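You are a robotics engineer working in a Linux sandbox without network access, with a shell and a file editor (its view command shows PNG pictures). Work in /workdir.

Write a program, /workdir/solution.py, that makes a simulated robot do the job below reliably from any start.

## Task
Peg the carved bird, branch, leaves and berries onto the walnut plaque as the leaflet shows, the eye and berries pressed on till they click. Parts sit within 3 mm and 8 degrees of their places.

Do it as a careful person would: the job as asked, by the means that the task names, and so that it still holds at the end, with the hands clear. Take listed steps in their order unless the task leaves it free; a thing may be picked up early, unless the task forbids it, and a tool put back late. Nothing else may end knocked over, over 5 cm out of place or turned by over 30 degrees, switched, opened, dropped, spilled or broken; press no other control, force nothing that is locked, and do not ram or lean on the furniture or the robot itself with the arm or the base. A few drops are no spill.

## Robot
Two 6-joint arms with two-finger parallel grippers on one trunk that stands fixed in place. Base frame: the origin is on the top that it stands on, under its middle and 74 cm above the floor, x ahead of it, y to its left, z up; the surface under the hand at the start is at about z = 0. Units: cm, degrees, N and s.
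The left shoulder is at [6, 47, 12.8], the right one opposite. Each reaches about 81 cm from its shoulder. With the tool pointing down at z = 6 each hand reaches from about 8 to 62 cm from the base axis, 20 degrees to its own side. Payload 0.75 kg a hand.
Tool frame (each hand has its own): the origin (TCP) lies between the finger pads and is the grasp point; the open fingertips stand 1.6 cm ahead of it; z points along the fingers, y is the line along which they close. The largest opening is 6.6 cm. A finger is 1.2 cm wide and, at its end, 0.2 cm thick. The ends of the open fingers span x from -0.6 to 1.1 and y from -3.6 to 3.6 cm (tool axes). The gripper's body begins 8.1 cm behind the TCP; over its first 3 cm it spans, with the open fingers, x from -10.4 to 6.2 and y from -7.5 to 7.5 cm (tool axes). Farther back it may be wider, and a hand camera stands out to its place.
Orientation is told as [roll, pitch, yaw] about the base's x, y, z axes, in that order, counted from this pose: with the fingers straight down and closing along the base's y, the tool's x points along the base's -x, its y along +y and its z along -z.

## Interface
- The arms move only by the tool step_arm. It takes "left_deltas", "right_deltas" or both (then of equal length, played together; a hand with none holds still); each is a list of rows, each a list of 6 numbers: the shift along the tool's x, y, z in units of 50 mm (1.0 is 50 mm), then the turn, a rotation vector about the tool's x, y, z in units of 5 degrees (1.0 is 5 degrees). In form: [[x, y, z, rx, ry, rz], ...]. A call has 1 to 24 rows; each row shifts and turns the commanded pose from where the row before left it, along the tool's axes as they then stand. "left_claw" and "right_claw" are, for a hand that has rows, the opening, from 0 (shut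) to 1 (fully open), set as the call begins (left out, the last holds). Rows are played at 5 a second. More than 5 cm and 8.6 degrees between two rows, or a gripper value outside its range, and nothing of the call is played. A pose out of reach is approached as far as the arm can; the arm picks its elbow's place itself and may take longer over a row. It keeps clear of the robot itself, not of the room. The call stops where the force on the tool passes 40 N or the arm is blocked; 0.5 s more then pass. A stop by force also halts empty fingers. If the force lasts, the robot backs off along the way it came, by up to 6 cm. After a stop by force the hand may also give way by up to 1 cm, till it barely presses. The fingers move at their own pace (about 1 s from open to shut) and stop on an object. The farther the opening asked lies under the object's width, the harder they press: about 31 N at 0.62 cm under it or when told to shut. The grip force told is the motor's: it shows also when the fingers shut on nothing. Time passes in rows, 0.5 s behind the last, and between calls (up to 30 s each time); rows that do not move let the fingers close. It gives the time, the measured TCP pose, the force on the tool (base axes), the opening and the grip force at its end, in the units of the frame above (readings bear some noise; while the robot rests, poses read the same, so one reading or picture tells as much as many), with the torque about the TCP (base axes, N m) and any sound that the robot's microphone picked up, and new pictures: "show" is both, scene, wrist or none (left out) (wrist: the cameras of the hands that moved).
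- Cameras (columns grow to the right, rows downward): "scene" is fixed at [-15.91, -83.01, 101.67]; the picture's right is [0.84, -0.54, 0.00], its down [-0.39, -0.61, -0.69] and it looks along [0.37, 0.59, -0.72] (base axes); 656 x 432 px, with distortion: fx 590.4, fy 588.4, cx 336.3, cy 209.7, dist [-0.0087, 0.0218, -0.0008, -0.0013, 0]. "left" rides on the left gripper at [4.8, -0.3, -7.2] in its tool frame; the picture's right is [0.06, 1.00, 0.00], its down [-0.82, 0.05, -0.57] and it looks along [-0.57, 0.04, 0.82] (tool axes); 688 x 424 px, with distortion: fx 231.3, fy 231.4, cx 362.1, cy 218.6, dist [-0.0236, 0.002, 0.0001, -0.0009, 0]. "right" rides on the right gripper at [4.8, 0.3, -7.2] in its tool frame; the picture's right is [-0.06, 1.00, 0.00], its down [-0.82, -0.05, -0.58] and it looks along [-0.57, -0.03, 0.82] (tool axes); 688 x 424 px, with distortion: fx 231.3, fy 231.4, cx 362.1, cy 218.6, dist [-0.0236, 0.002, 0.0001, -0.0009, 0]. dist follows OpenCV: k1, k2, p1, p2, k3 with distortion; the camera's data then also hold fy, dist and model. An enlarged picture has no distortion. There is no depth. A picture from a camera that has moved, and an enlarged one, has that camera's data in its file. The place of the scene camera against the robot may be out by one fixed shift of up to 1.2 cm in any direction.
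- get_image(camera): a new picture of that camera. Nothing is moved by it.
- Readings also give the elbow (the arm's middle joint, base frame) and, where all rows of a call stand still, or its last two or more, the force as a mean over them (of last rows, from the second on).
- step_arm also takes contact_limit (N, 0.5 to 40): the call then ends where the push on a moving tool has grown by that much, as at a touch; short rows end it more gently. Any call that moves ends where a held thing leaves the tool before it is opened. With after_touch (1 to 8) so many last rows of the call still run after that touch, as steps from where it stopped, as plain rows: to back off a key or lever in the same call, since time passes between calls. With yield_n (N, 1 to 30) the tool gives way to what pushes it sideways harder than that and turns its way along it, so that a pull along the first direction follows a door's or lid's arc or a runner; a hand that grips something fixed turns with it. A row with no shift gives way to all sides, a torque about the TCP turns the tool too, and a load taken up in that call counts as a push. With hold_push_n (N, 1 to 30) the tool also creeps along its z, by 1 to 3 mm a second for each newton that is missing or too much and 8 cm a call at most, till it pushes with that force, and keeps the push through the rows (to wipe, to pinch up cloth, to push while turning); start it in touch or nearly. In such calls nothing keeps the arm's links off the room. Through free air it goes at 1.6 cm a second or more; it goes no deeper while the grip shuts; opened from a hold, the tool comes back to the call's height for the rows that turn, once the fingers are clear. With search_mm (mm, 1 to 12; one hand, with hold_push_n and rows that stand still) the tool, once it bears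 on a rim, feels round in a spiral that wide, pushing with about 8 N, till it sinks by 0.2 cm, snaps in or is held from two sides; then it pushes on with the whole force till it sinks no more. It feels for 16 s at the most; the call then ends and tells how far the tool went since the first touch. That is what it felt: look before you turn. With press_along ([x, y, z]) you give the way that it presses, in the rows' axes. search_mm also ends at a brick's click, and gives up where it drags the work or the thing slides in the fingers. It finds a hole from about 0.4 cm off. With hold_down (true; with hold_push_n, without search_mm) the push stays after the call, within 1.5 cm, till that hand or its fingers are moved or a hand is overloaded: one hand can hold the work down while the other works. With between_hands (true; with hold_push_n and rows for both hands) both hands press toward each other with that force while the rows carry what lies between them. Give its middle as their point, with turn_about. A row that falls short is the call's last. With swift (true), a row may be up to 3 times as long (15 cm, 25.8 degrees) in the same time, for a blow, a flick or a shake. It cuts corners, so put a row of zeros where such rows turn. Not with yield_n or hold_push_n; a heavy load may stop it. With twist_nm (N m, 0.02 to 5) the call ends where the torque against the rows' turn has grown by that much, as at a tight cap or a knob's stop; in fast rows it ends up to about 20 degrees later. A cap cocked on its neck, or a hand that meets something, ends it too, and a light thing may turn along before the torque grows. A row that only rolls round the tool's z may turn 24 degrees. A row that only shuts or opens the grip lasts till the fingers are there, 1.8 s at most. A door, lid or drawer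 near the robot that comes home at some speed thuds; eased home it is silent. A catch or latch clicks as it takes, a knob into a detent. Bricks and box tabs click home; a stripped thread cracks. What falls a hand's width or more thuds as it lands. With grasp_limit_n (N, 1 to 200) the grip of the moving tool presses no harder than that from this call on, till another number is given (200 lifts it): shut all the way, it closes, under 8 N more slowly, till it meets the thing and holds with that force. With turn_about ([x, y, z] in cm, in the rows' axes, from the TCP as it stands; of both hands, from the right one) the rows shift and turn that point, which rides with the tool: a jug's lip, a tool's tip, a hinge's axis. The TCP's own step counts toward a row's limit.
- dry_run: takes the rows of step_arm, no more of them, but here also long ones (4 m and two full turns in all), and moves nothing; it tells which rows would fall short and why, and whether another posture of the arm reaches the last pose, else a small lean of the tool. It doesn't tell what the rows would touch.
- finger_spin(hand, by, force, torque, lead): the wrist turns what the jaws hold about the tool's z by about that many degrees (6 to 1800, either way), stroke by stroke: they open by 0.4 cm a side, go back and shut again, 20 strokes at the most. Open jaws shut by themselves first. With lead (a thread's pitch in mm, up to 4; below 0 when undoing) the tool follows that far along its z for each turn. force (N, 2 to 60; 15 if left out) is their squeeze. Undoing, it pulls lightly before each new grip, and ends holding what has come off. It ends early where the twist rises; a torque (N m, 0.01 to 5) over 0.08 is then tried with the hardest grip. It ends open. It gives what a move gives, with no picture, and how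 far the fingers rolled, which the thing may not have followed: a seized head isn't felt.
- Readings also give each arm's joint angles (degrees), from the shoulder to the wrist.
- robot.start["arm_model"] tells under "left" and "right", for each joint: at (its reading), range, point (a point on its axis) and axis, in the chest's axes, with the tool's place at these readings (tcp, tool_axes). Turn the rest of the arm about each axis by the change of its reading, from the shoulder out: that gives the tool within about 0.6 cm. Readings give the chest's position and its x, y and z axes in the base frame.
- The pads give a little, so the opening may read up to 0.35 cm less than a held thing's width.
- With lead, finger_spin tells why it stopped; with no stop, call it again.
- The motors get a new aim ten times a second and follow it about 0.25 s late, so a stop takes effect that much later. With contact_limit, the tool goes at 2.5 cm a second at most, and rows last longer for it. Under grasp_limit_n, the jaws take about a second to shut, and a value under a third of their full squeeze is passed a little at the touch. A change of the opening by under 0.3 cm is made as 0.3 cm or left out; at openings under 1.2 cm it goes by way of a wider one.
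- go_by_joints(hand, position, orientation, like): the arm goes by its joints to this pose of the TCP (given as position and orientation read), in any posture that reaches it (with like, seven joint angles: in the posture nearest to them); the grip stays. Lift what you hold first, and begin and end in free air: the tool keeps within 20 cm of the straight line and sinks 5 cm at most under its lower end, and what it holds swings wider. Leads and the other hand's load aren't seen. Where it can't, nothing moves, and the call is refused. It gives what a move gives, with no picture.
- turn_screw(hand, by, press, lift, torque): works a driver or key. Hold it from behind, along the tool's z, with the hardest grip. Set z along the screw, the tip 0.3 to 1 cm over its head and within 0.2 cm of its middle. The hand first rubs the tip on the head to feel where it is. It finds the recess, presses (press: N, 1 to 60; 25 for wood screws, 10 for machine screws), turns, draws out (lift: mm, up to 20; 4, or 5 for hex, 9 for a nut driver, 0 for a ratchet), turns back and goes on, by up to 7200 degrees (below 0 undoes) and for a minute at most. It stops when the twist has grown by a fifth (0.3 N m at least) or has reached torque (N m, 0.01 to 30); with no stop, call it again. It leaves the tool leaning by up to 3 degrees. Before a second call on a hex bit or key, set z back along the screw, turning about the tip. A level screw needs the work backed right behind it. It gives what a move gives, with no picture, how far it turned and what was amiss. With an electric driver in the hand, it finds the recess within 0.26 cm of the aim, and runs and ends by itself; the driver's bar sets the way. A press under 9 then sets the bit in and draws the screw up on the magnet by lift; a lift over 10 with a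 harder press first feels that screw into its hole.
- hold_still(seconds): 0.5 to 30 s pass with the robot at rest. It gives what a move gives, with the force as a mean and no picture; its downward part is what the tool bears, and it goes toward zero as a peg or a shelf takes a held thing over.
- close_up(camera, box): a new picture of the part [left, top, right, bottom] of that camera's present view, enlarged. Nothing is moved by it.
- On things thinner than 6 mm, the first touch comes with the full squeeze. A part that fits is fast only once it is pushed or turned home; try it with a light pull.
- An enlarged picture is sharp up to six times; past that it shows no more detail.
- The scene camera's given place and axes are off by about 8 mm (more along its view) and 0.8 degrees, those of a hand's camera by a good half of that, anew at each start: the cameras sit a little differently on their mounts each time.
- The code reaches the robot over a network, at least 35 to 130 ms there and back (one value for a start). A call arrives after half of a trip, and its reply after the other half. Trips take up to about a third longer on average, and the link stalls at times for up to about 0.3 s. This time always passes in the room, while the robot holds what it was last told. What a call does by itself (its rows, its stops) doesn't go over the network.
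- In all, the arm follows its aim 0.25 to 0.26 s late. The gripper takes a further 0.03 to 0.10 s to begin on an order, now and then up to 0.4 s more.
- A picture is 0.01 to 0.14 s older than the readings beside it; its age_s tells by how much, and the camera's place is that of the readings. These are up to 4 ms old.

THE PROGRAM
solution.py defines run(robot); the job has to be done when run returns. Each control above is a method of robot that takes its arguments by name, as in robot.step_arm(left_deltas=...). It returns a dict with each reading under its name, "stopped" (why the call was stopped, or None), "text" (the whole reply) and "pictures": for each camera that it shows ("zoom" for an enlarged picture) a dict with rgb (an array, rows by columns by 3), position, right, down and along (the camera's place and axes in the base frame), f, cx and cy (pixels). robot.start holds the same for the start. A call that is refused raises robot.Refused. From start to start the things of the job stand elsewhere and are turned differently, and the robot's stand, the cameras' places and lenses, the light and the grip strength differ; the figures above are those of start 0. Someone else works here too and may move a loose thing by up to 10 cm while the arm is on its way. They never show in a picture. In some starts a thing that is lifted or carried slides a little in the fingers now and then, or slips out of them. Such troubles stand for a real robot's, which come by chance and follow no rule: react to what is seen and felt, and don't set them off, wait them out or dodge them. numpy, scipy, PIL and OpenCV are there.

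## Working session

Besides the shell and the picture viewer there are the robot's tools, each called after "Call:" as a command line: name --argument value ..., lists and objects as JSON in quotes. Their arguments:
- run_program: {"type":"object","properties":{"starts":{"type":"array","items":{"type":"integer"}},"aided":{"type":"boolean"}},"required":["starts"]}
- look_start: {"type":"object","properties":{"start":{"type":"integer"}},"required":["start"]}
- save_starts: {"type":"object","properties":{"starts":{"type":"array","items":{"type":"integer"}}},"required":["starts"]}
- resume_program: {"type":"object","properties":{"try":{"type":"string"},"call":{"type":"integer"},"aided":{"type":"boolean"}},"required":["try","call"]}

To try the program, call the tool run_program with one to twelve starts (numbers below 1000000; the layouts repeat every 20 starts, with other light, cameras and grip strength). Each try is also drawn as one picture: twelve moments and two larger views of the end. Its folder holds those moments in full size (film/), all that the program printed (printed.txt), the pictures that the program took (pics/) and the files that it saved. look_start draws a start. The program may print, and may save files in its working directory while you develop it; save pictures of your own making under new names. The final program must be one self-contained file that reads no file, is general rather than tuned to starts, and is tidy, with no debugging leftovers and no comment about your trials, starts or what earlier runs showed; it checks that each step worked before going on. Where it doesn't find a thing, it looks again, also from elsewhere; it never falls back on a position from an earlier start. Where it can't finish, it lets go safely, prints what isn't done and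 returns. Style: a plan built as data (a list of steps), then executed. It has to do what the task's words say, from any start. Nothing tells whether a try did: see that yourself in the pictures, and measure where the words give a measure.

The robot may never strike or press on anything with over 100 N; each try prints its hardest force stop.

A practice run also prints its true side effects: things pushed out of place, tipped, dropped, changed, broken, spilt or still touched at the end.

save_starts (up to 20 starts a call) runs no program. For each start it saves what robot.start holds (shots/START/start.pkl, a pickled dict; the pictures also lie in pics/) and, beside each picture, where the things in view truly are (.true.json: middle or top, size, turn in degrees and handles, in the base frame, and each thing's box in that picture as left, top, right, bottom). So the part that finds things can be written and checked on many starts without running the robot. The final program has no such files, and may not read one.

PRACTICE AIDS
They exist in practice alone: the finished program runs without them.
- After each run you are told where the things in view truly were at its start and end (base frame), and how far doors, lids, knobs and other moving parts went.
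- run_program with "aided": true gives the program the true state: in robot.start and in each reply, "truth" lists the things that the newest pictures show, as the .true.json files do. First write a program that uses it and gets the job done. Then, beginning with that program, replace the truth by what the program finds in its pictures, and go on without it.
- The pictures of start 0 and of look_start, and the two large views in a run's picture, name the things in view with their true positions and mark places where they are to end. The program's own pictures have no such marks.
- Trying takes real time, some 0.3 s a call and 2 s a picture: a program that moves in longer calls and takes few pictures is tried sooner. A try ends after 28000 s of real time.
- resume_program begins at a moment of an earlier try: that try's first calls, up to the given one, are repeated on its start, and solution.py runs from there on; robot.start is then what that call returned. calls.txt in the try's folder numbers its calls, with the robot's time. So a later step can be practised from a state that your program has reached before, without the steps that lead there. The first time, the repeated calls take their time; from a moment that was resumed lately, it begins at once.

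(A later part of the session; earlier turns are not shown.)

View /workdir/runs/025_start9/film.png

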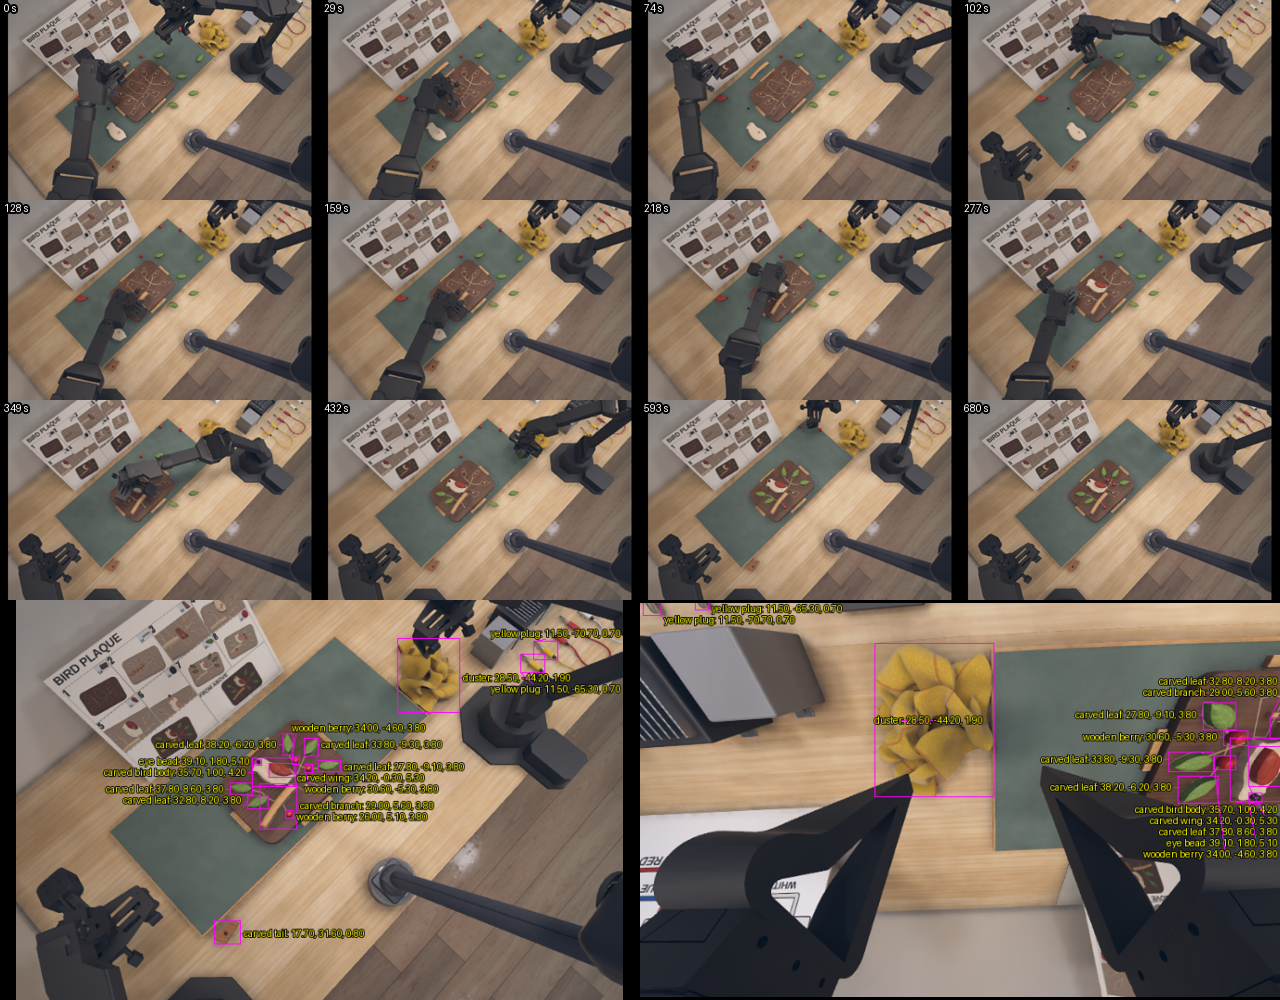

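```bash
cd /workdir && ls && wc -l src/* && cat src/10_geometry.py src/50_arm.py src/55_servo.py
```

```text
__pycache__
an1.py
an2.py
an3.py
an4.py
ba1.pkl
ba1.py
ba2.py
ba3.pkl
ba3.py
ba4.py
build.sh
cal.pkl
dev.py
dev_base.py
devtools.py
e1.py
e10.py
e2.py
e3.py
e4.py
e5.py
e6.py
e7.py
e8.py
e9.py
ed.py
ev.py
exp.py
fing.py
kin.py
mont.py
o1.txt
o2.txt
pics
plot.py
prep7.py
runs
sh.py
shots
shp.py
shp1.pkl
shp1.py
shp2.pkl
shp2.py
shp3.py
shp4.py
solution.py
src
src_bak1
start0
summ.py
t.py
t1.py
t2.py
t3.py
vis0.py
   94 src/10_geometry.py
   26 src/20_plaque_data.py
  184 src/30_view.py
   40 src/35_fingers.py
   84 src/40_shape.py
   70 src/42_kinds.py
  190 src/44_track.py
   70 src/50_arm.py
  172 src/55_servo.py
   72 src/60_calibration.py
  162 src/70_bench.py
  212 src/75_grips.py
  207 src/80_worker.py
  269 src/85_skills.py
 1852 total
"""Peg the carved bird, branch, leaves and berries onto the walnut plaque.

Lengths are in cm.  A pose is a 4 x 4 matrix; a twist is a shift followed by a rotation vector.
"""
from dataclasses import dataclass, field
from functools import lru_cache
from itertools import product

import cv2
import numpy as np
from scipy.ndimage import gaussian_filter1d
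from scipy.optimize import least_squares
from scipy.spatial.transform import Rotation

DEG = np.pi / 180
UP = np.array([0.0, 0.0, 1.0])


class Setback(Exception):
    """A step did not work this time."""


class Failure(Exception):
    """The job cannot be finished."""


# ------------------------------------------------------------------------------------ geometry

def turn(vector):
    return cv2.Rodrigues(np.asarray(vector, float))[0]


def turn_vector(rotation):
    return Rotation.from_matrix(rotation).as_rotvec()


def pose(rotation=None, position=(0, 0, 0)):
    result = np.eye(4)
    if rotation is not None:
        result[:3, :3] = rotation
    result[:3, 3] = position
    return result


def flat_pose(x, y, z, yaw):
    return pose(turn([0, 0, yaw]), (x, y, z))


def shift(x, y, z):
    return pose(None, (x, y, z))


def inv(T):
    return pose(T[:3, :3].T, -T[:3, :3].T @ T[:3, 3])


def twist(T):
    return np.r_[T[:3, 3], turn_vector(T[:3, :3])]


def from_twist(x):
    return pose(turn(x[3:]), x[:3])


def apply(T, points):
    return np.asarray(points, float) @ T[:3, :3].T + T[:3, 3]


def unit(v):
    v = np.asarray(v, float)
    return v / (np.linalg.norm(v, axis=-1, keepdims=True) + 1e-12)


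def yaw_of(T):
    return np.arctan2(T[1, 0] - T[0, 1], T[0, 0] + T[1, 1])


def tilt_of(T):
    return np.arccos(np.clip(T[2, 2], -1, 1))


def wrap(angle):
    return (angle + np.pi) % (2 * np.pi) - np.pi


def lift(xy, z):
    """Plane points as points in space at height z."""
    xy = np.asarray(xy, float)
    return np.concatenate([xy, np.broadcast_to(z, xy.shape[:-1])[..., None]], -1)


def hand_pose(position, yaw=0.0, pitch=0.0):
    """A tool pose with the fingers down; a positive pitch swings the camera side up."""
    return pose(turn([0, 0, yaw]) @ turn([0, pitch, 0]) @ np.diag([-1.0, 1, -1]), position)


# -------------------------------------------------------------------------------------- the arms

JOINTS = [0, 1, 3, 4, 5, 6]


class Chain:
    """Forward and inverse kinematics of an arm, as its motors read it."""

    def __init__(self, start, side):
        model, chest = start["arm_model"][side], [0, 0, start["chest position"][2]]
        self.zero = np.radians(model["at"])[JOINTS]
        self.limits = np.radians(model["range"])[JOINTS]
        self.points = np.array(model["point"])[JOINTS] + chest
        self.axes = unit(np.array(model["axis"])[JOINTS])
        self.tool = pose(Rotation.from_matrix(np.transpose(model["tool_axes"])).as_matrix(), np.add(model["tcp"], chest))
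        self.upright = self.frames(np.zeros(6))

    def frames(self, q):
        """The tool's pose, and each joint's axis and a point on it."""
        R, p, axes, points = np.eye(3), np.zeros(3), [], []
        for axis, point, angle in zip(self.axes, self.points, q - self.zero):
            axes.append(R @ axis)
            points.append(R @ point + p)
            R = R @ turn(axis * angle)
            p = points[-1] - R @ point
        return pose(R, p) @ self.tool, np.array(axes), np.array(points)

    def forward(self, q):
        return self.frames(q)[0]

    def jacobian(self, q):
        T, axes, points = self.frames(q)
        return T, np.r_[np.cross(axes, T[:3, 3] - points).T, axes.T]

    def inverse(self, goal, q):
        """The joints next to q that give this pose, or None."""
        q = np.array(q, float)
        for _ in range(30):
            T, J = self.jacobian(q)
            error = np.r_[goal[:3, 3] - T[:3, 3], turn_vector(goal[:3, :3] @ T[:3, :3].T)]
            if abs(error).max() < 1e-5:
                return q
            step = np.linalg.solve(J.T @ J + 1e-6 * np.eye(6), J.T @ error)
            q += step / max(1, abs(step).max() / 0.5)
        return None

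    def solve(self, goal):
        """The joints for this pose with the elbow up, in closed form; None where it is out of easy reach."""
        tool, axes, (_, shoulder, elbow, _, wrist, _) = self.upright
        upper, lower = np.linalg.norm(elbow - shoulder), np.linalg.norm(wrist - elbow)
        x, y, z = goal[:3, 3] - goal[:3, 2] * (tool[2, 3] - wrist[2]) - shoulder
        span = np.sqrt(x * x + y * y + z * z)
        if not 0.3 < span / (upper + lower) < 0.985:
            return None
        waist, slope = np.arctan2(y, x), np.arccos(z / span)
        first = slope - np.arccos((upper ** 2 + span ** 2 - lower ** 2) / (2 * upper * span))
        first -= np.arcsin((elbow[0] - shoulder[0]) / upper)
        second = slope + np.arccos((lower ** 2 + span ** 2 - upper ** 2) / (2 * lower * span))
        R = (turn([0, 0, waist]) @ turn([0, second, 0])).T @ goal[:3, :3]
        q = np.array([waist, first, second - first, np.arctan2(R[1, 2], R[0, 2]), np.arccos(R[2, 2]),
                      np.arctan2(R[2, 1], -R[2, 0])]) * np.sign(axes.sum(1))
        inside = (q > self.limits[:, 0] + 8 * DEG) & (q < self.limits[:, 1] - 8 * DEG)
        return q if inside.all() and q[4] > 12 * DEG else None


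def read_tool(reply, side):
    rotation = Rotation.from_euler("xyz", reply[side + "_orientation"], degrees=True).as_matrix()
    return pose(rotation @ np.diag([-1.0, 1, -1]), reply[side + "_position"])


# How far each joint's aim lies from its angle while it turns down and while it turns up.
LAG = np.radians([[-0.17, -1.7, -0.5, -0.25, -0.2, -0.25], [0.17, 0.35, 0.5, 0.25, 0.3, 0.25]])
STILL = [0.0] * 6
ROW_UNITS = np.repeat([5, 5 * DEG], 3)
WIDEST = 6.6


def approach(tool):
    """The steepest way up that slides along the pads."""
    return unit(UP - tool[2, 1] * tool[:3, 1])


class Arm:
    """One arm with its camera.  Poses are true ones: the readings corrected by self.errors."""

    def __init__(self, robot, side):
        self.robot, self.side, self.sign = robot, side, 1 if side == "left" else -1
        self.chain = Chain(robot.start, side)
        self.lens = robot.start["pictures"][side]
        self.mount = inv(read_tool(robot.start, side)) @ View(self.lens).read
        self.fingers = inv(self.mount)
        self.errors = np.zeros(15)
        self.mat = MAT_TONE
        self.clicks, self.shut = 0, False
        self.note(robot.start)
        self.aim = self.q + LAG.mean(0)

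    def note(self, reply):
        angles = np.radians(reply[self.side + "_joint angles"])[JOINTS]
        q = self.chain.inverse(read_tool(reply, self.side), angles)
        self.q = angles if q is None else q
        self.opening = reply[self.side + "_gripper_width"]
        self.force = np.array(reply[self.side + "_contact_force"])
        self.listen(reply)
        self.reply = reply  #DEV
        odd(self, reply)  #DEV

    def listen(self, reply):
        self.clicks += any(line.startswith("heard") and ("snap" in line or "click" in line)
                           for line in reply["text"].splitlines())

    def camera_at(self, q, errors):
        return shift(*errors[6:9]) @ self.chain.forward(q + errors[:6]) @ self.mount @ from_twist(errors[9:])

    def tool_at(self, q):
        return self.camera_at(q, self.errors) @ self.fingers

    @property
    def tool(self):
        return self.tool_at(self.q)

    @property
    def camera(self):
        return self.camera_at(self.q, self.errors)

    def joints_for(self, tool):
        """The joint readings that bring the tool to this pose, or None where it is out of reach."""
        goal = shift(*-self.errors[6:9]) @ tool @ inv(self.mount @ from_twist(self.errors[9:]) @ self.fingers)
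        q = self.chain.solve(goal)
        return None if q is None else q - self.errors[:6]

    def rows_between(self, start, end, stride):
        """Rows for step_arm that lead the aim from these joint angles to those, each joint at an even pace."""
        count = 1
        while True:
            poses = [self.chain.forward(aim) for aim in np.linspace(start, end, count + 1)]
            steps = np.array([twist(inv(a) @ b) for a, b in zip(poses, poses[1:])])
            excess = (np.linalg.norm(steps.reshape(-1, 2, 3), axis=2) / [stride, 8 * DEG]).max()
            if excess <= 1:
                return (steps / ROW_UNITS).tolist()
            count = int(count * excess) + 1

    def play(self, aims, stride=4.0):
        """Lead the motors' aim through these joint angles."""
        rows = [row for a, b in zip([self.aim, *aims], aims) for row in self.rows_between(a, b, stride)]
        rows += [STILL] * (len(rows) > 1)
        for first in range(0, len(rows), 24):
            reply = self.robot.step_arm(**{self.side + "_deltas": rows[first:first + 24]})
            self.note(reply)
            if reply["stopped"] or "out of reach" in reply["text"]:
                self.aim = self.q
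                raise Setback("the arm was stopped")
        self.aim = aims[-1]

    def travel(self, path, stride=4.0):
        """Go through these joint angles, aiming beyond each by what the joints' friction holds back."""
        self.play([q + np.where(end > start, LAG[1], LAG[0])
                   for start, end in zip([self.q, *path], path) for q in (start, end)], stride)

    def go(self, tool, stride=4.0):
        q = self.joints_for(tool)
        if q is None:
            raise Setback("a pose is out of reach")
        self.travel([q], stride)

    def nudge(self, offset, rotation=(0, 0, 0)):
        """Shift and turn the aim a little, in the base's axes."""
        T = self.chain.forward(self.aim)
        aim = self.chain.inverse(pose(turn(rotation) @ T[:3, :3], T[:3, 3] + offset), self.aim)
        if aim is None:
            raise Setback("a pose is out of reach")
        self.play([aim], 1.0)

    def miss(self, goal, point, down=0.0):
        """How far a point of the tool is from the line on which the fingers come down to goal."""
        error = apply(goal, point) - apply(self.tool, point)
        way = approach(goal)
        return error[:2] + way[:2] / way[2] * max(0.0, -error[2] - down)

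    def steer(self, goal, point, down, slack=0.0):
        """One short step that lowers the aim and draws a point of the tool to within slack of its line."""
        error = self.miss(goal, point, down)
        error *= max(0.0, 1 - slack / (np.linalg.norm(error) + 1e-9))
        askew = turn_vector(goal[:3, :3] @ self.tool[:3, :3].T)
        trace(self, 'steer', apply(goal, point) - apply(self.tool, point), goal)  #DEV
        self.nudge([*np.clip(0.7 * error, -0.4, 0.4), -down], 0.5 * askew * (np.linalg.norm(askew) > 1.2 * DEG))

    def centre(self, goal, point, tolerance):
        """Bring a point of the tool straight over its place."""
        for _ in range(10):
            if np.linalg.norm(self.miss(goal, point)) < tolerance:
                break
            self.steer(goal, point, 0)

    def lower(self, goal, point, until, push, slack=0.0):
        """Go down until the point is so high over its place, or the hand pushes so hard; gives the height left."""
        def height():
            return (apply(self.tool, point) - apply(goal, point))[2]

        free, clicks = np.clip(self.force[2], 4, 8), self.clicks
        for _ in range(40):
            before = height()
            if before < until + 0.08 or self.force[2] > min(free + push, 34) or self.clicks > clicks:
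                break
            self.steer(goal, point, 0.25 if slack else np.clip(0.4 * (before - until), 0.18, 0.6), slack)
            if before - height() > 0.08:
                free = np.clip(self.force[2], 2, 8)
        return height()

    def relax(self):
        """Stop pushing, without moving."""
        self.play([self.q + LAG.mean(0)], 1.0)

    def set_opening(self, opening):
        claw = float(np.clip(opening / WIDEST, 0, 1))
        self.shut = claw == 0
        self.note(self.robot.step_arm(**{self.side + "_deltas": [STILL], self.side + "_claw": claw}))

    def look(self, points=None, margin=0.0):
        """An enlarged picture of the part of the view that holds these points."""
        camera = self.camera
        height, width = self.lens["rgb"].shape[:2]
        box = np.array([60, 0, width - 28, height - 64])
        if points is not None:
            X = apply(inv(camera), points)
            depth = np.maximum(X[:, 2:], 1)
            pixels = X[:, :2] / depth * self.lens["f"] + [self.lens["cx"], self.lens["cy"]]
            spare = margin * self.lens["f"] / depth
            size = np.array([width, height])
            low, high = np.clip((pixels - spare).min(0), 0, size), np.clip((pixels + spare).max(0), 0, size)
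            half = size / 2 * np.clip(((high - low) / size).max(), 1 / 6, 1)
            middle = np.clip((low + high) / 2, half, size - half)
            box = np.r_[middle - half, middle + half]
        reply = self.robot.close_up(camera=self.side, box=np.rint(box).astype(int).tolist())
        self.listen(reply)
        view = View(reply["pictures"]["zoom"])
        view.camera, view.mat = camera, self.mat
        view.hidden = finger_mask(view, self.fingers, self.opening)
        keep(self, view, reply)  #DEV
        return view
```

```bash
cd /workdir && cat src/70_bench.py src/75_grips.py
```

```text
# ------------------------------------------------------------------------------------- the bench

MAT_TOP = 1.2
# Boxes in the plaque's frame: least x, least y, most x, most y, and the height of the top above the table.
BOARD = (-36, -12.5, 36, 19.5, MAT_TOP)
CLAMPS = [(-4.5, -10.9, 4.5, 10.9, 2.0), (-14.4, -4.5, 14.4, 4.5, 2.0)]
PLAQUE = (-13, -9.5, 13, 9.5, PLAQUE_TOP)
LEAFLET_WIDTH, LEAFLET_HEIGHT, LEAFLET_FOOT, LEAFLET_LEAN = 42, 26.5, 21.2, 0.36
DUSTER_HEIGHT = 6.0
ROBOT_FEET = [((0, 0), 99, 9.5), ((6, 47), 15, 10), ((6, -47), 15, 10)]
MAP_ORIGIN, MAP_SCALE, MAP_SIZE = np.array([-20, -80]), 8, (160 * 8, 110 * 8)


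def within(points, box, margin=0.0):
    return ((points[..., :2] > np.subtract(box[:2], margin)) & (points[..., :2] < np.add(box[2:4], margin))).all(-1)


@lru_cache(maxsize=None)
def hand_hull(*openings):
    """Points on the hand's hull in the tool's frame, each with the room that it needs below it."""
    def rim(low_x, high_x, low_y, high_y, z):
        return np.array([(low_x, low_y, z), (high_x, low_y, z), (high_x, high_y, z), (low_x, high_y, z)])

    def shell(rims, count):
        corners = np.concatenate([np.linspace(a, b, count) for a, b in zip(rims, rims[1:])])
        return np.linspace(corners, np.roll(corners, 1, 1), 2, endpoint=False).reshape(-1, 3)

    finger = shell([rim(-0.15, 0.86, 0, 0.2, 1.655), rim(-0.9, 1.3, 0, 1.1, -0.5), rim(-2.7, 2.7, 0, 2.2, -4.5)], 5)
    finger = np.concatenate([finger + [0, opening / 2, 0] for opening in openings])
    points = np.concatenate([
        finger, finger * [1, -1, 1], shell([rim(-3.2, 3.2, -7.5, 7.5, z) for z in (-7, -10)], 2),
        shell([rim(4, 5.3, -1.2, 1.2, -6.8), rim(4, 6.2, -1.2, 1.2, -7.7)], 2),
        shell([rim(-9.9, 0, -2.8, 2.8, -9.4), rim(-11, 4, -2.8, 2.8, -11.8), rim(-4, 4, -4, 4, -22)], 3)])
    return points, 0.1 + 0.04 * (1.655 - points[:, 2])


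@dataclass(eq=False)
class Part:
    kind: Kind
    pose: np.ndarray
    score: float = 1.0
    urgent: bool = False     # it has been handled or has strayed, so it comes before the others of its kind

    @property
    def middle(self):
        return apply(self.pose, self.kind.shape.middle)

    def overlaps(self, other):
        return np.hypot(*(self.middle - other.middle)[:2]) < 0.35 * (self.kind.shape.size[0] + other.kind.shape.size[0]) + 0.4


class Bench:
    """What is known of the plaque and of everything around it."""

    def __init__(self, plaque):
        self.plaque, self.plaque_lost = plaque, False
        self.leaflet = (-28.0, 28.0)     # its two ends along the plaque's x
        self.duster = np.zeros((0, 2))
        self.loose = []
        self.placed = {}                 # step name -> Part, posed in the plaque's frame

    def place_of(self, step):
        """Where a step's part belongs, in the plaque's frame."""
        return self.placed[step.on].pose @ step.place if step.on else step.place

    def pegs(self, but=None):
        """The top of each peg that is still free, in the plaque's frame."""
        return [point for step in PLAN
                if step is not but and step.name not in self.placed and (not step.on or step.on in self.placed)
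                for point in apply(self.place_of(step), lift(step.kind.holes, step.peg))]

    def floor(self, point):
        """The height of the surface that a part would lie on here."""
        local = apply(inv(self.plaque), point)
        if within(local, PLAQUE):
            return max(PLAQUE_TOP, height_at(height_map(self.placed_things()), point))
        return MAT_TOP if within(local, BOARD) else 0.0

    def placed_things(self, but=None):
        return [footprint(part.kind, self.plaque @ part.pose, 0.2) for part in self.placed.values() if part.kind is not but]

    def open_ground(self, on_plaque):
        """A test for the points at which a loose part might lie."""
        taken = height_map(self.placed_things(but=BODY))

        def allowed(points):
            local = apply(inv(self.plaque), points)
            hidden = within(local, (self.leaflet[0], LEAFLET_FOOT + 0.5, self.leaflet[1], 99))
            clamped = np.any([within(local, clamp) for clamp in CLAMPS], 0)
            return np.where(within(local, PLAQUE) | clamped, on_plaque & (height_at(taken, points) == 0),
                            ~hidden & (np.hypot(points[..., 0], points[..., 1]) > 8))
        return allowed

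    def on_rim(self, points):
        local = apply(inv(self.plaque), points)
        return within(local, BOARD, 0.7) & ~within(local, BOARD, -0.9)

    def note_bystanders(self, views):
        """Find the leaflet by its white paper and the duster by its yellow."""
        def tones_at(view, points):
            X = apply(inv(view.camera), points)
            pixels = view.project(X)
            return sample(view.tones, pixels) - view.mat, view.shows(pixels) & (X[..., 2] > 1)

        along, up = np.meshgrid(np.arange(-36, 36, 0.25), np.arange(0.4, 3, 0.2))
        face = apply(self.plaque, np.dstack([along, LEAFLET_FOOT + 0.3 + LEAFLET_LEAN * up, up - PLAQUE_TOP]))
        ground = lift(np.dstack(np.meshgrid(np.arange(5, 65, 0.5), np.arange(-60, 60, 0.5))), 2.5)
        paper, yellow = np.zeros(along.shape[1]), np.zeros(ground.shape[:2], np.uint8)
        for view in views:
            tones, seen = tones_at(view, face)
            paper += (np.where(tones[..., 1] < 0, 1, -1) * seen).sum(0)
            tones, seen = tones_at(view, ground)
            yellow |= seen & (tones[..., 0] > 0.1) & (tones[..., 1] > 0.55)
        start = along[0, np.convolve(np.sign(paper), np.ones(4 * LEAFLET_WIDTH), "valid").argmax()]
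        self.leaflet = (start - 0.3, start + LEAFLET_WIDTH + 0.3)
        yellow = cv2.morphologyEx(cv2.morphologyEx(yellow, cv2.MORPH_CLOSE, np.ones((3, 3))), cv2.MORPH_OPEN, np.ones((5, 5)))
        self.duster = ground[::2, ::2][yellow[::2, ::2] > 0]

    def heights(self, without=None, covering=None):
        """A map of how high everything stands, but for one loose part and one step's pegs."""
        def corners(left, near, right, far):
            return apply(self.plaque, [(left, near, 0), (right, near, 0), (right, far, 0), (left, far, 0)])

        things = [(corners(*box[:4]), box[4], 0.15) for box in (BOARD, *CLAMPS, PLAQUE)]
        things += [([peg, peg], peg[2], 0.65) for peg in apply(self.plaque, np.reshape(self.pegs(covering), (-1, 3)))]
        things += [([spot, spot], DUSTER_HEIGHT, 0.8) for spot in self.duster]
        things += [([spot, spot], top, radius) for spot, top, radius in ROBOT_FEET]
        things += [(corners(self.leaflet[0], LEAFLET_FOOT + LEAFLET_LEAN * (z - 1), self.leaflet[1], 42), z, 0.8)
                   for z in np.arange(1, LEAFLET_HEIGHT + 2)]
        things += [footprint(part.kind, part.pose, 0.35) for part in self.loose if part is not without and part.score > 0.4]
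        return height_map(things + self.placed_things())


def footprint(kind, T, margin):
    points = apply(T, kind.shape.corners)
    outline = points[:len(points) // 3] if T[2, 2] > 0.95 and not kind.round else cv2.convexHull(
        points[:, :2].astype(np.float32))[:, 0]
    return outline, points[:, 2].max(), margin


def height_map(things):
    """A map from each thing's outline, its top and the margin to be kept around it."""
    grid = np.zeros(MAP_SIZE, np.float32)
    for outline, top, margin in sorted(things, key=lambda thing: thing[1]):
        cells = np.rint((np.asarray(outline)[:, :2] - MAP_ORIGIN) * MAP_SCALE).astype(np.int32)
        cv2.fillPoly(grid, [cells], float(top))
        cv2.polylines(grid, [cells], True, float(top), int(2 * margin * MAP_SCALE) + 1)
    return grid


def height_at(heights, points):
    cells = np.rint((points[..., :2] - MAP_ORIGIN) * MAP_SCALE).astype(int)
    return heights[np.clip(cells[..., 1], 0, MAP_SIZE[0] - 1), np.clip(cells[..., 0], 0, MAP_SIZE[1] - 1)]


def room_below(heights, tool, hull):
    """By how much the hand could sink at this pose; negative where it is too near to something."""
    points, needs = hull
    points = apply(tool, points)
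    return (points[:, 2] - needs - height_at(heights, points)).min()


# --------------------------------------------------------------------------------- choosing grips

FINGER_ROOMS = (0.6, 0.35)    # how far each open finger stands off the part: as a rule, and in a tight spot
CAMERA_IN_TOOL = np.array([4.8, 0, -7.2])


@dataclass(eq=False)
class Grip:
    tool: np.ndarray     # the tool's pose in the part's frame
    width: float
    opening: float
    cost: float

    @property
    def hull(self):
        return hand_hull(round(self.width, 1), round(self.opening, 1))


def grips_at(kind, point, orientation, depth, cost):
    """The grips whose pads close on this point, so deep behind their tips; none where the part would squirt out."""
    tool = pose(orientation, point) @ shift(-FINGERTIP[0], 0, depth - FINGERTIP[2])
    x, y, z = (apply(inv(tool), kind.shape.points) - FINGERTIP).T
    inner, pad, outer = (y[(abs(x) < half) & (z < 0.3)] for half in (0.3, 0.55, 0.7))
    if len(inner) < 4:
        return []
    slope, width = max(outer.max() - inner.max(), inner.min() - outer.min()) / 0.4, np.ptp(pad)
    return [Grip(tool @ shift(0, (pad.min() + pad.max()) / 2, 0), width, width + 2 * room,
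                 cost + 8 * slope ** 2 + 8 * (FINGER_ROOMS[0] - room))
            for room in FINGER_ROOMS if slope < 0.4 and width + 2 * room < WIDEST]


@lru_cache(maxsize=None)
def top_grips(kind, roll, yaws, leans, offsets, cants=(0,)):
    """Grips from above on a part that lies with this roll; the hand leans along its pads and is canted across them."""
    lying = pose(turn([roll * DEG, 0, 0]))
    bottom = apply(lying, kind.shape.corners)[:, 2].min()
    middle = apply(lying, [0, 0, kind.shape.middle[2]])
    grips = []
    for yaw, lean, cant, offset, gap in product(*map(np.radians, (yaws, leans, cants)), offsets, (0.25, 0.5)):
        height = gap + 0.5 * abs(np.sin(lean)) + 0.3 * np.cos(lean) + abs(cant)
        if height < kind.shape.size[2] - 0.15:
            T = inv(lying) @ hand_pose([offset * np.cos(yaw), middle[1] + offset * np.sin(yaw), bottom + height], yaw, lean)
            cost = (lean / (22 * DEG)) ** 2 + abs(cant) / (3 * DEG) + 6 * (gap - 0.25) + 4 * abs(offset) / kind.shape.size[0]
            grips += grips_at(kind, T[:3, 3], T[:3, :3] @ turn([cant, 0, 0]), 0.3, cost)
    for grip in grips:
        sight = apply(inv(grip.tool), kind.shape.corners) - CAMERA_IN_TOOL
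        grip.cost += 3 * ((sight[:, 0] / sight[:, 2]).max() > 0.08)
    return grips


def pegging_grips(kind):
    return top_grips(kind, 0, (0,) if kind.round else (0, 180), range(-40, 41, 10), kind.grip_points)


def moving_grips(kind, roll):
    if kind.round:
        yaws = (0, 90, 180, 270) if roll % 180 else (0,)
        return top_grips(kind, roll, yaws, range(-40, 41, 10), (-0.25, 0, 0.25), (0, -12, 12))
    offsets = tuple(np.linspace(-1, 1, 9) * kind.shape.size[0] / 3)
    return top_grips(kind, roll, range(0, 360, 15), (-30, -15, 0, 15, 30), offsets, (0, -12, 12))


@lru_cache(maxsize=None)
def end_grips(kind):
    """Grips on a part's two ends, from all round its length: with these the hand can roll it over."""
    return [grip for angle, yaw, depth in product(range(-180, 180, 5), (90, -90), (0.4, 0.2, 0.0))
            for grip in grips_at(kind, (0, 0, 0.45 * kind.shape.size[2]),
                                 turn([angle * DEG, 0, 0]) @ hand_pose((0, 0, 0), yaw * DEG)[:3, :3], depth, 5 * (0.4 - depth))]


def roll_of(T):
    """A part's roll about its length, to the nearest quarter turn, in degrees."""
    roll = int(90 * round(np.arctan2(T[2, 1], T[2, 2]) / DEG / 90))
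    return 180 if roll == -180 else roll


def same_poses(kind, T):
    """The poses that look alike: an upright bead may be turned at will."""
    if not kind.round or T[2, 2] < 0.7:
        return [T]
    return [T @ flat_pose(0, 0, 0, spin * DEG - yaw_of(T)) for spin in range(0, 360, 15)]


def strain(arm, tool, hull, heights):
    """How awkward it is for the arm to come down to this pose; infinite where it cannot."""
    if tool[2, 2] > -0.6:
        return np.inf
    room = room_below(heights, tool, hull)
    q, over = (arm.joints_for(shift(0, 0, z) @ tool) if room > 0 else None for z in (0, 3.5))
    if q is None or over is None:
        return np.inf
    stretch, lean, twisted = np.degrees([0.96 - over[2], np.arccos(-tool[2, 2] * 0.9999), abs(q[5])])
    return (max(0, stretch) / 18) ** 2 + (max(0, lean - 30) / 15) ** 2 + max(0, twisted - 150) / 20


def best_pose(arm, kind, T, grip, heights):
    """The least strain of this grip on a part at this pose, and the part's pose that gives it."""
    return min(((strain(arm, option @ grip.tool, grip.hull, heights), option) for option in same_poses(kind, T)),
               key=lambda choice: choice[0])


@dataclass
class Move:
    """One carry of a part: onto its peg, or to a spot from which it is taken anew."""
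    cost: float
    arm: Arm
    grip: Grip
    start: np.ndarray
    end: np.ndarray
    final: bool


def resting(kind, spot, rotation):
    """The pose of a part that is turned so and touches the floor at this spot's height."""
    return pose(rotation, spot - UP * (kind.shape.corners @ rotation[2]).min())


def lying(kind, spot, yaw, roll):
    return resting(kind, spot, turn([0, 0, yaw * DEG]) @ turn([roll * DEG, 0, 0]))


class Planner:
    """Chooses how a part gets to the peg of a step."""

    def __init__(self, arms, bench, part, step=None):
        self.arms, self.bench, self.part, self.kind = arms, bench, part, part.kind
        self.heights = bench.heights(without=part)
        bare = (abs(self.heights - MAT_TOP) < 0.01).astype(np.uint8)
        self.free_mat = cv2.distanceTransform(bare, cv2.DIST_L2, 3) / MAP_SCALE
        if step:
            seat, heights = bench.plaque @ bench.place_of(step), bench.heights(without=part, covering=step)
            endings = [(*best_pose(arm, self.kind, seat, grip, heights), arm, grip)
                       for arm in arms for grip in pegging_grips(self.kind)]
            self.endings = [ending for ending in endings if ending[0] < np.inf]

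    def direct(self, T):
        """The best move from this pose straight onto the peg, or None."""
        best = None
        for cost, seat, arm, grip in sorted(self.endings, key=lambda ending: ending[0] + ending[3].cost):
            if roll_of(T) == 0 and (best is None or cost + grip.cost < best.cost):
                more, start = best_pose(arm, self.kind, T, grip, self.heights)
                if cost + grip.cost + more < (best.cost if best else np.inf):
                    best = Move(cost + grip.cost + more, arm, grip, start, seat, True)
        return best

    def holds(self, T, grips):
        """The grips that can take the part at this pose, cheapest first."""
        options = [(*best_pose(arm, self.kind, T, grip, self.heights), arm, grip) for arm in self.arms for grip in grips
                   if (T @ grip.tool)[2, 2] < -0.6]
        return sorted(((cost + grip.cost, start, arm, grip) for cost, start, arm, grip in options if cost < np.inf),
                      key=lambda option: option[0])

    def spots(self):
        """Free places on the mat, the near and roomy ones first."""
        steps = np.stack(np.meshgrid(np.arange(-31, 32, 2.5), np.arange(-8, 15, 2.5)), -1).reshape(-1, 2)
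        points = apply(self.bench.plaque, lift(steps, MAT_TOP - PLAQUE_TOP))
        room = height_at(self.free_mat, points)
        points, room = points[room > 2.5], room[room > 2.5]
        return points[np.argsort(np.linalg.norm(points - self.part.middle, axis=1) - 4 * np.minimum(room, 6))][:24]

    def is_free(self, T):
        return height_at(self.free_mat, apply(T, self.kind.shape.corners)).min() > 1.2

    def rolling_holds(self, T):
        """The end grips that lean toward the part's top, and so can roll it further."""
        roll = np.arctan2(T[2, 1], T[2, 2])
        return self.holds(T, [grip for grip in end_grips(self.kind)
                              if -grip.tool[2, 2] > np.cos(abs(roll) - 22 * DEG)])

    def outlook(self, T):
        """The cost of going on from this pose."""
        if roll_of(T) == 0:
            move = self.direct(T)
            return move.cost if move else np.inf
        return min([hold[0] for hold in self.rolling_holds(T)], default=np.inf)

    def set_down(self, holds, rolls):
        """The best move with one of these holds that leaves the part with one of these rolls, or None."""
        best, outlooks = None, {}
        for rank, spot in enumerate(self.spots()):
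            for (roll, short), yaw in product(rolls, range(0, 360, 30)):
                end = lying(self.kind, spot, yaw, roll + short)
                for cost, start, arm, grip in holds if self.is_free(end) else ():
                    cost += 0.15 * rank + (short / 10) ** 2
                    if cost < (best.cost if best else np.inf):
                        cost += strain(arm, end @ grip.tool, grip.hull, self.heights)
                    if cost < (best.cost if best else np.inf):
                        if (rank, yaw, roll) not in outlooks:
                            outlooks[rank, yaw, roll] = self.outlook(lying(self.kind, spot, yaw, roll))
                        cost += outlooks[rank, yaw, roll]
                    if cost < (best.cost if best else np.inf):
                        best = Move(cost, arm, grip, start, end, False)
            if best and rank >= 3:
                break
        return best

    def next_move(self):
        T, roll = self.part.pose, roll_of(self.part.pose)
        if roll == 0:
            move = self.direct(T)
            if move is None or move.cost > 7:
                detour = self.set_down(self.holds(T, moving_grips(self.kind, 0))[:8], [(0, 0)])
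                move = detour if detour and (move is None or detour.cost + 2 < move.cost) else move
            return move
        if roll == 180:
            rolls = [(side, short * np.sign(side)) for side in (90, -90) for short in (0, 10)]
        else:
            rolls = [(0, short * np.sign(roll)) for short in (0, 10, 20)]
        return (self.set_down(self.rolling_holds(T), rolls)
                or self.set_down(self.holds(T, moving_grips(self.kind, roll))[:8], [(roll, 0)]))
```

```bash
cd /workdir && cat src/80_worker.py
```

```text
# ------------------------------------------------------------------------- moving and looking

# Where the camera looks to find the parts, for the left hand: x, y in the plaque's frame, distance and hand yaw.
SURVEYS = [
    [(-6, 15, 25, 0)] + [(-21, y, 29, 0) for y in (18, 6.5, -4.5, -15.5)],
    [(x, y, 24, 0) for x, ys in ((-8, (-13, -1, 10, 17)), (-36, (21, 9, -3, -14))) for y in ys],
    [(x, y, 26, -60) for x, ys in ((-30, (-14, 2, 18)), (-17, (16, 0, -16)), (-4, (-12, 2, 15))) for y in ys],
]


class Worker:
    """Both arms at the bench.  One works at a time while the other rests."""

    def __init__(self, arms, bench):
        self.arms, self.bench = arms, bench
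        self.busy, self.hold = None, None

    @property
    def clicks(self):
        return sum(arm.clicks for arm in self.arms)

    def use(self, arm):
        if self.busy not in (None, arm):
            self.fly(self.busy, rest_pose(self.busy))
        self.busy = arm

    def fly(self, arm, goal, load=(), without=None):
        """Go up, across and down to a pose, no higher than is needed to stay clear; load rides with the tool."""
        heights = self.bench.heights(without)
        points, needs = hand_hull(arm.opening)
        hull = np.r_[points, np.reshape(load, (-1, 3))], np.r_[needs, np.zeros(len(load))]
        end = arm.joints_for(goal)
        if end is None:
            raise Setback("a pose is out of reach")
        routes = []
        for level, back in product((0, 8, 10.5, 14, 20, 26), (0, 5, 10)):
            ends = [shift(0, 0, max(0, level - T[2, 3])) @ T for T in (arm.tool, goal)]
            inward = [shift(*back * unit([20 - T[0, 3], 30 * arm.sign - T[1, 3], 0])) @ T for T in ends]
            path = [arm.joints_for(T) for T in (ends[0], *inward, ends[1])]
            path = [arm.q if path[0] is None else path[0], *(q for q in path[1:] if q is not None), end]
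            across = path[:-1] if len(path) > 2 and ends[1][2, 3] > goal[2, 3] else path
            room = min(room_below(heights, arm.tool_at(q), hull) for a, b in zip(across, across[1:])
                       for q in np.linspace(a, b, 2 + int(abs(a - b).max() / (3 * DEG))))
            routes.append((min(room, 1.5), -len(routes), path))
            if room >= 1.5:
                break
        room, _, path = max(routes)
        if room < 1.5: log('tight route', room)  #DEV
        arm.travel([q for before, q in zip([arm.q, *path], path) if abs(q - before).max() > 0.3 * DEG] or [end])

    def face(self, arm, target, distance, yaw=None):
        """Bring the camera over a point, with the fingers beside the line of sight."""
        heights, hull, options = self.bench.heights(), hand_hull(WIDEST), []
        for turned, pitch in product(np.radians(np.arange(-180, 180, 15)), np.radians([10, 0, -10, -20, -30])):
            tool = hand_pose((0, 0, 0), turned, pitch)
            sight = tool[:3, :3] @ unit([-0.15, 0, 1])
            tool[:3, 3] = target - distance * sight - (tool @ inv(arm.fingers))[:3, 3]
            q = arm.joints_for(tool)
            if q is not None and room_below(heights, tool, hull) > 2:
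                swing = abs(q[5] - arm.q[5]) / (120 * DEG) if yaw is None else abs(wrap(turned - yaw)) / (10 * DEG)
                options.append(((np.arccos(-sight[2]) / (14 * DEG)) ** 2 + swing, len(options), tool))
        if options:
            self.use(arm)
            self.fly(arm, min(options)[2])
        return bool(options)

    def look(self, arm, points=None, margin=0.0):
        """A picture, with the mat's tone measured in it where the mat is in view."""
        view = arm.look(points, margin)
        height, width = view.hidden.shape
        pixels = np.stack(np.meshgrid(np.arange(4, width, 8), np.arange(4, height, 8)), -1)
        local = apply(inv(self.bench.plaque), view.ground(pixels, MAT_TOP))
        tones = view.tones[4::8, 4::8][view.shows(pixels) & within(local, BOARD, -1) & ~within(local, PLAQUE, 1)]
        tones = tones[(abs(tones - MAT_TONE) < [0.1, 0.15, 0.8]).all(1)]
        if len(tones) > 150:
            view.mat = arm.mat = np.median(tones, 0)
        view.s['mat'] = view.mat  #DEV
        return view

    def spot_parts(self, views, kinds, on_plaque):
        """What seem to be loose parts of these kinds in these views, the likeliest first."""
        bench, found, parts = self.bench, [], []
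        for view in views:
            eye = view.camera[:2, 3]
            overhead = Overhead(view, eye - 27, eye + 27, MAT_TOP + 1.1, 6, bench.open_ground(on_plaque), bench.on_rim)
            for kind in set(kinds):
                for score, middle, rotation in overhead.spot(kind, 0, kinds.count(kind) + 1):
                    middle = view.toward(middle, bench.floor(view.toward(middle, PLAQUE_TOP)) + 1.1) - 0.3 * UP
                    found.append(Part(kind, pose(rotation, middle) @ shift(*-kind.shape.middle), score))
        for part in sorted(found, key=lambda part: -part.score):
            if part.score > 0.2 and not any(other.overlaps(part) and (other.kind is part.kind or other.score > 1.3 * part.score)
                                            for other in parts):
                parts.append(part)
        return parts

    def wide_look(self, arm, target, distance, yaw=None):
        """The views, one or none, of the bench around this point."""
        if not self.face(arm, target, distance, yaw):
            return []
        return [self.look(arm, [target], 0.62 * distance)]

    def survey(self, sweep):
        """Look over the whole bench, and note where parts seem to lie."""
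        TAG[0] = 'survey'  #DEV
        bench, views = self.bench, []
        for arm in sorted(self.arms, key=lambda arm: arm is not self.busy):
            for x, y, distance, yaw in SURVEYS[sweep]:
                target = apply(bench.plaque, [x * arm.sign, y, MAT_TOP - PLAQUE_TOP])
                views += self.wide_look(arm, target, distance, yaw * arm.sign * DEG)
        if not bench.loose and not bench.placed:
            bench.note_bystanders(views)
        bench.loose = self.spot_parts(views, [step.kind for step in PLAN if step.name not in bench.placed], sweep > 0)
        log('survey', sweep, np.round(bench.leaflet), len(bench.duster), '; '.join(f'{p.kind.name} {p.middle[0]:.0f},{p.middle[1]:.0f} {p.score:.2f}' for p in bench.loose))  #DEV

    def arms_for(self, point):
        return sorted(self.arms, key=lambda arm: -arm.sign * point[1] - 6 * (arm is self.busy))

    def search_around(self, kind, point):
        """Look for a part that has gone from this point; what is new there is tried first."""
        TAG[0] = 'around'  #DEV
        views = next(filter(None, (self.wide_look(arm, point, 27) for arm in self.arms_for(point))), [])
        for part in self.spot_parts(views, [kind] * 3, True):
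            if not any(other.kind is kind and other.overlaps(part) for other in self.bench.loose):
                part.urgent = part.score > 0.35
                self.bench.loose.append(part)
                log('around', where(kind, part.pose), part.score)  #DEV

    def inspect(self, part):
        """Look closely at what seems to be a part; tells whether it is one, and sets its pose."""
        TAG[0] = 'inspect'  #DEV
        bench, kind = self.bench, part.kind
        size, best = kind.shape.size[0], 0.6
        for distance, span in ((14, 1.5), (17, 3)):
            arm = next((arm for arm in self.arms_for(part.middle) if self.face(arm, part.middle, distance + 0.6 * size)), None)
            if arm is None:
                break
            view = self.look(arm, [part.middle], 0.5 * size + span)
            score, T = read_part(view, kind, part.middle, span, bench)
            log('inspect', score, T is not None and where(kind, T))  #DEV
            if T is not None: mark(view, kind, inv(view.camera) @ T)  #DEV
            if score > best:
                best, part.pose, part.score = score, T, 1.0
            if not 0.25 < score < 0.8:
                break
        return best > 0.6

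    def find(self, kind):
        """A loose part of this kind, freshly seen."""
        for sweep, least in ((None, 0.35), (0, 0.3), (1, 0.2), (2, 0.2)):
            if sweep is not None:
                self.survey(sweep)
            for _ in range(5):
                candidates = [part for part in self.bench.loose if part.kind is kind and part.score > least]
                if not candidates:
                    break
                part = max(candidates, key=lambda part: (part.urgent, part.score))
                if self.inspect(part):
                    return part
                self.bench.loose.remove(part)
                if sweep is None and part.score > 0.6:
                    self.search_around(kind, part.middle)
        raise Failure(f"no loose {kind.name} was found")

    def track(self, arm, kind, T, steady, loose, covered=()):
        """See a part anew that should be at about this pose; gives its pose, a score and the view."""
        view = self.look(arm, apply(T, kind.shape.corners), 0.6)
        for other in covered:
            view.hidden |= grown(other.kind.shape.mask(view, inv(view.camera) @ other.pose), 3)
        seen, score = follow_part(view, kind, inv(view.camera) @ T, steady, loose)
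        mark(view, kind, seen, inv(view.camera) @ T)  #DEV
        log('track', kind.name, score, tw(inv(T) @ view.camera @ seen))  #DEV
        return view.camera @ seen, score, view

    def locate_plaque(self, arm, hold=None):
        """The plaque's pose as this arm sees it from where it stands."""
        bench, view = self.bench, self.look(arm)
        if hold:
            view.hidden |= grown(hold.kind.shape.mask(view, arm.fingers @ hold.pose), 4)
        T, share = fit_assembly(view, inv(view.camera) @ bench.plaque, bench.placed)
        mark(view, 'plaque', T)  #DEV
        log('plaque', share, tw(inv(bench.plaque) @ view.camera @ T))  #DEV
        bench.plaque_lost = share < 0.4
        if bench.plaque_lost:
            raise Setback("the plaque was not seen")
        plaque = view.camera @ T
        if np.linalg.norm(plaque[:2, 3] - bench.plaque[:2, 3]) > 0.2:
            bench.plaque = flat_pose(*plaque[:2, 3], PLAQUE_TOP, yaw_of(plaque))
        return plaque

    def find_plaque(self):
        """Find the plaque anew from well above, in case the board has moved."""
        TAG[0] = 'replaque'  #DEV
        bench = self.bench
        for arm, distance in product(self.arms_for(bench.plaque[:3, 3]), (22, 28)):
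            if self.face(arm, bench.plaque[:3, 3], distance):
                view = self.look(arm)
                _, rough = search_plaque(view, bench.plaque[:2, 3], 26, yaw_of(bench.plaque) + np.radians(np.arange(-30, 31, 2)))
                for guess in (bench.plaque, flat_pose(*view.toward(rough[:3, 3], PLAQUE_TOP), yaw_of(rough))):
                    T, share = fit_assembly(view, inv(view.camera) @ guess, bench.placed)
                    log('find plaque', share, tw(inv(bench.plaque) @ view.camera @ T))  #DEV
                    if share > 0.45:
                        T = view.camera @ T
                        bench.plaque, bench.plaque_lost = flat_pose(*T[:2, 3], PLAQUE_TOP, yaw_of(T)), False
                        return
        raise Failure("the plaque is not to be found")
```

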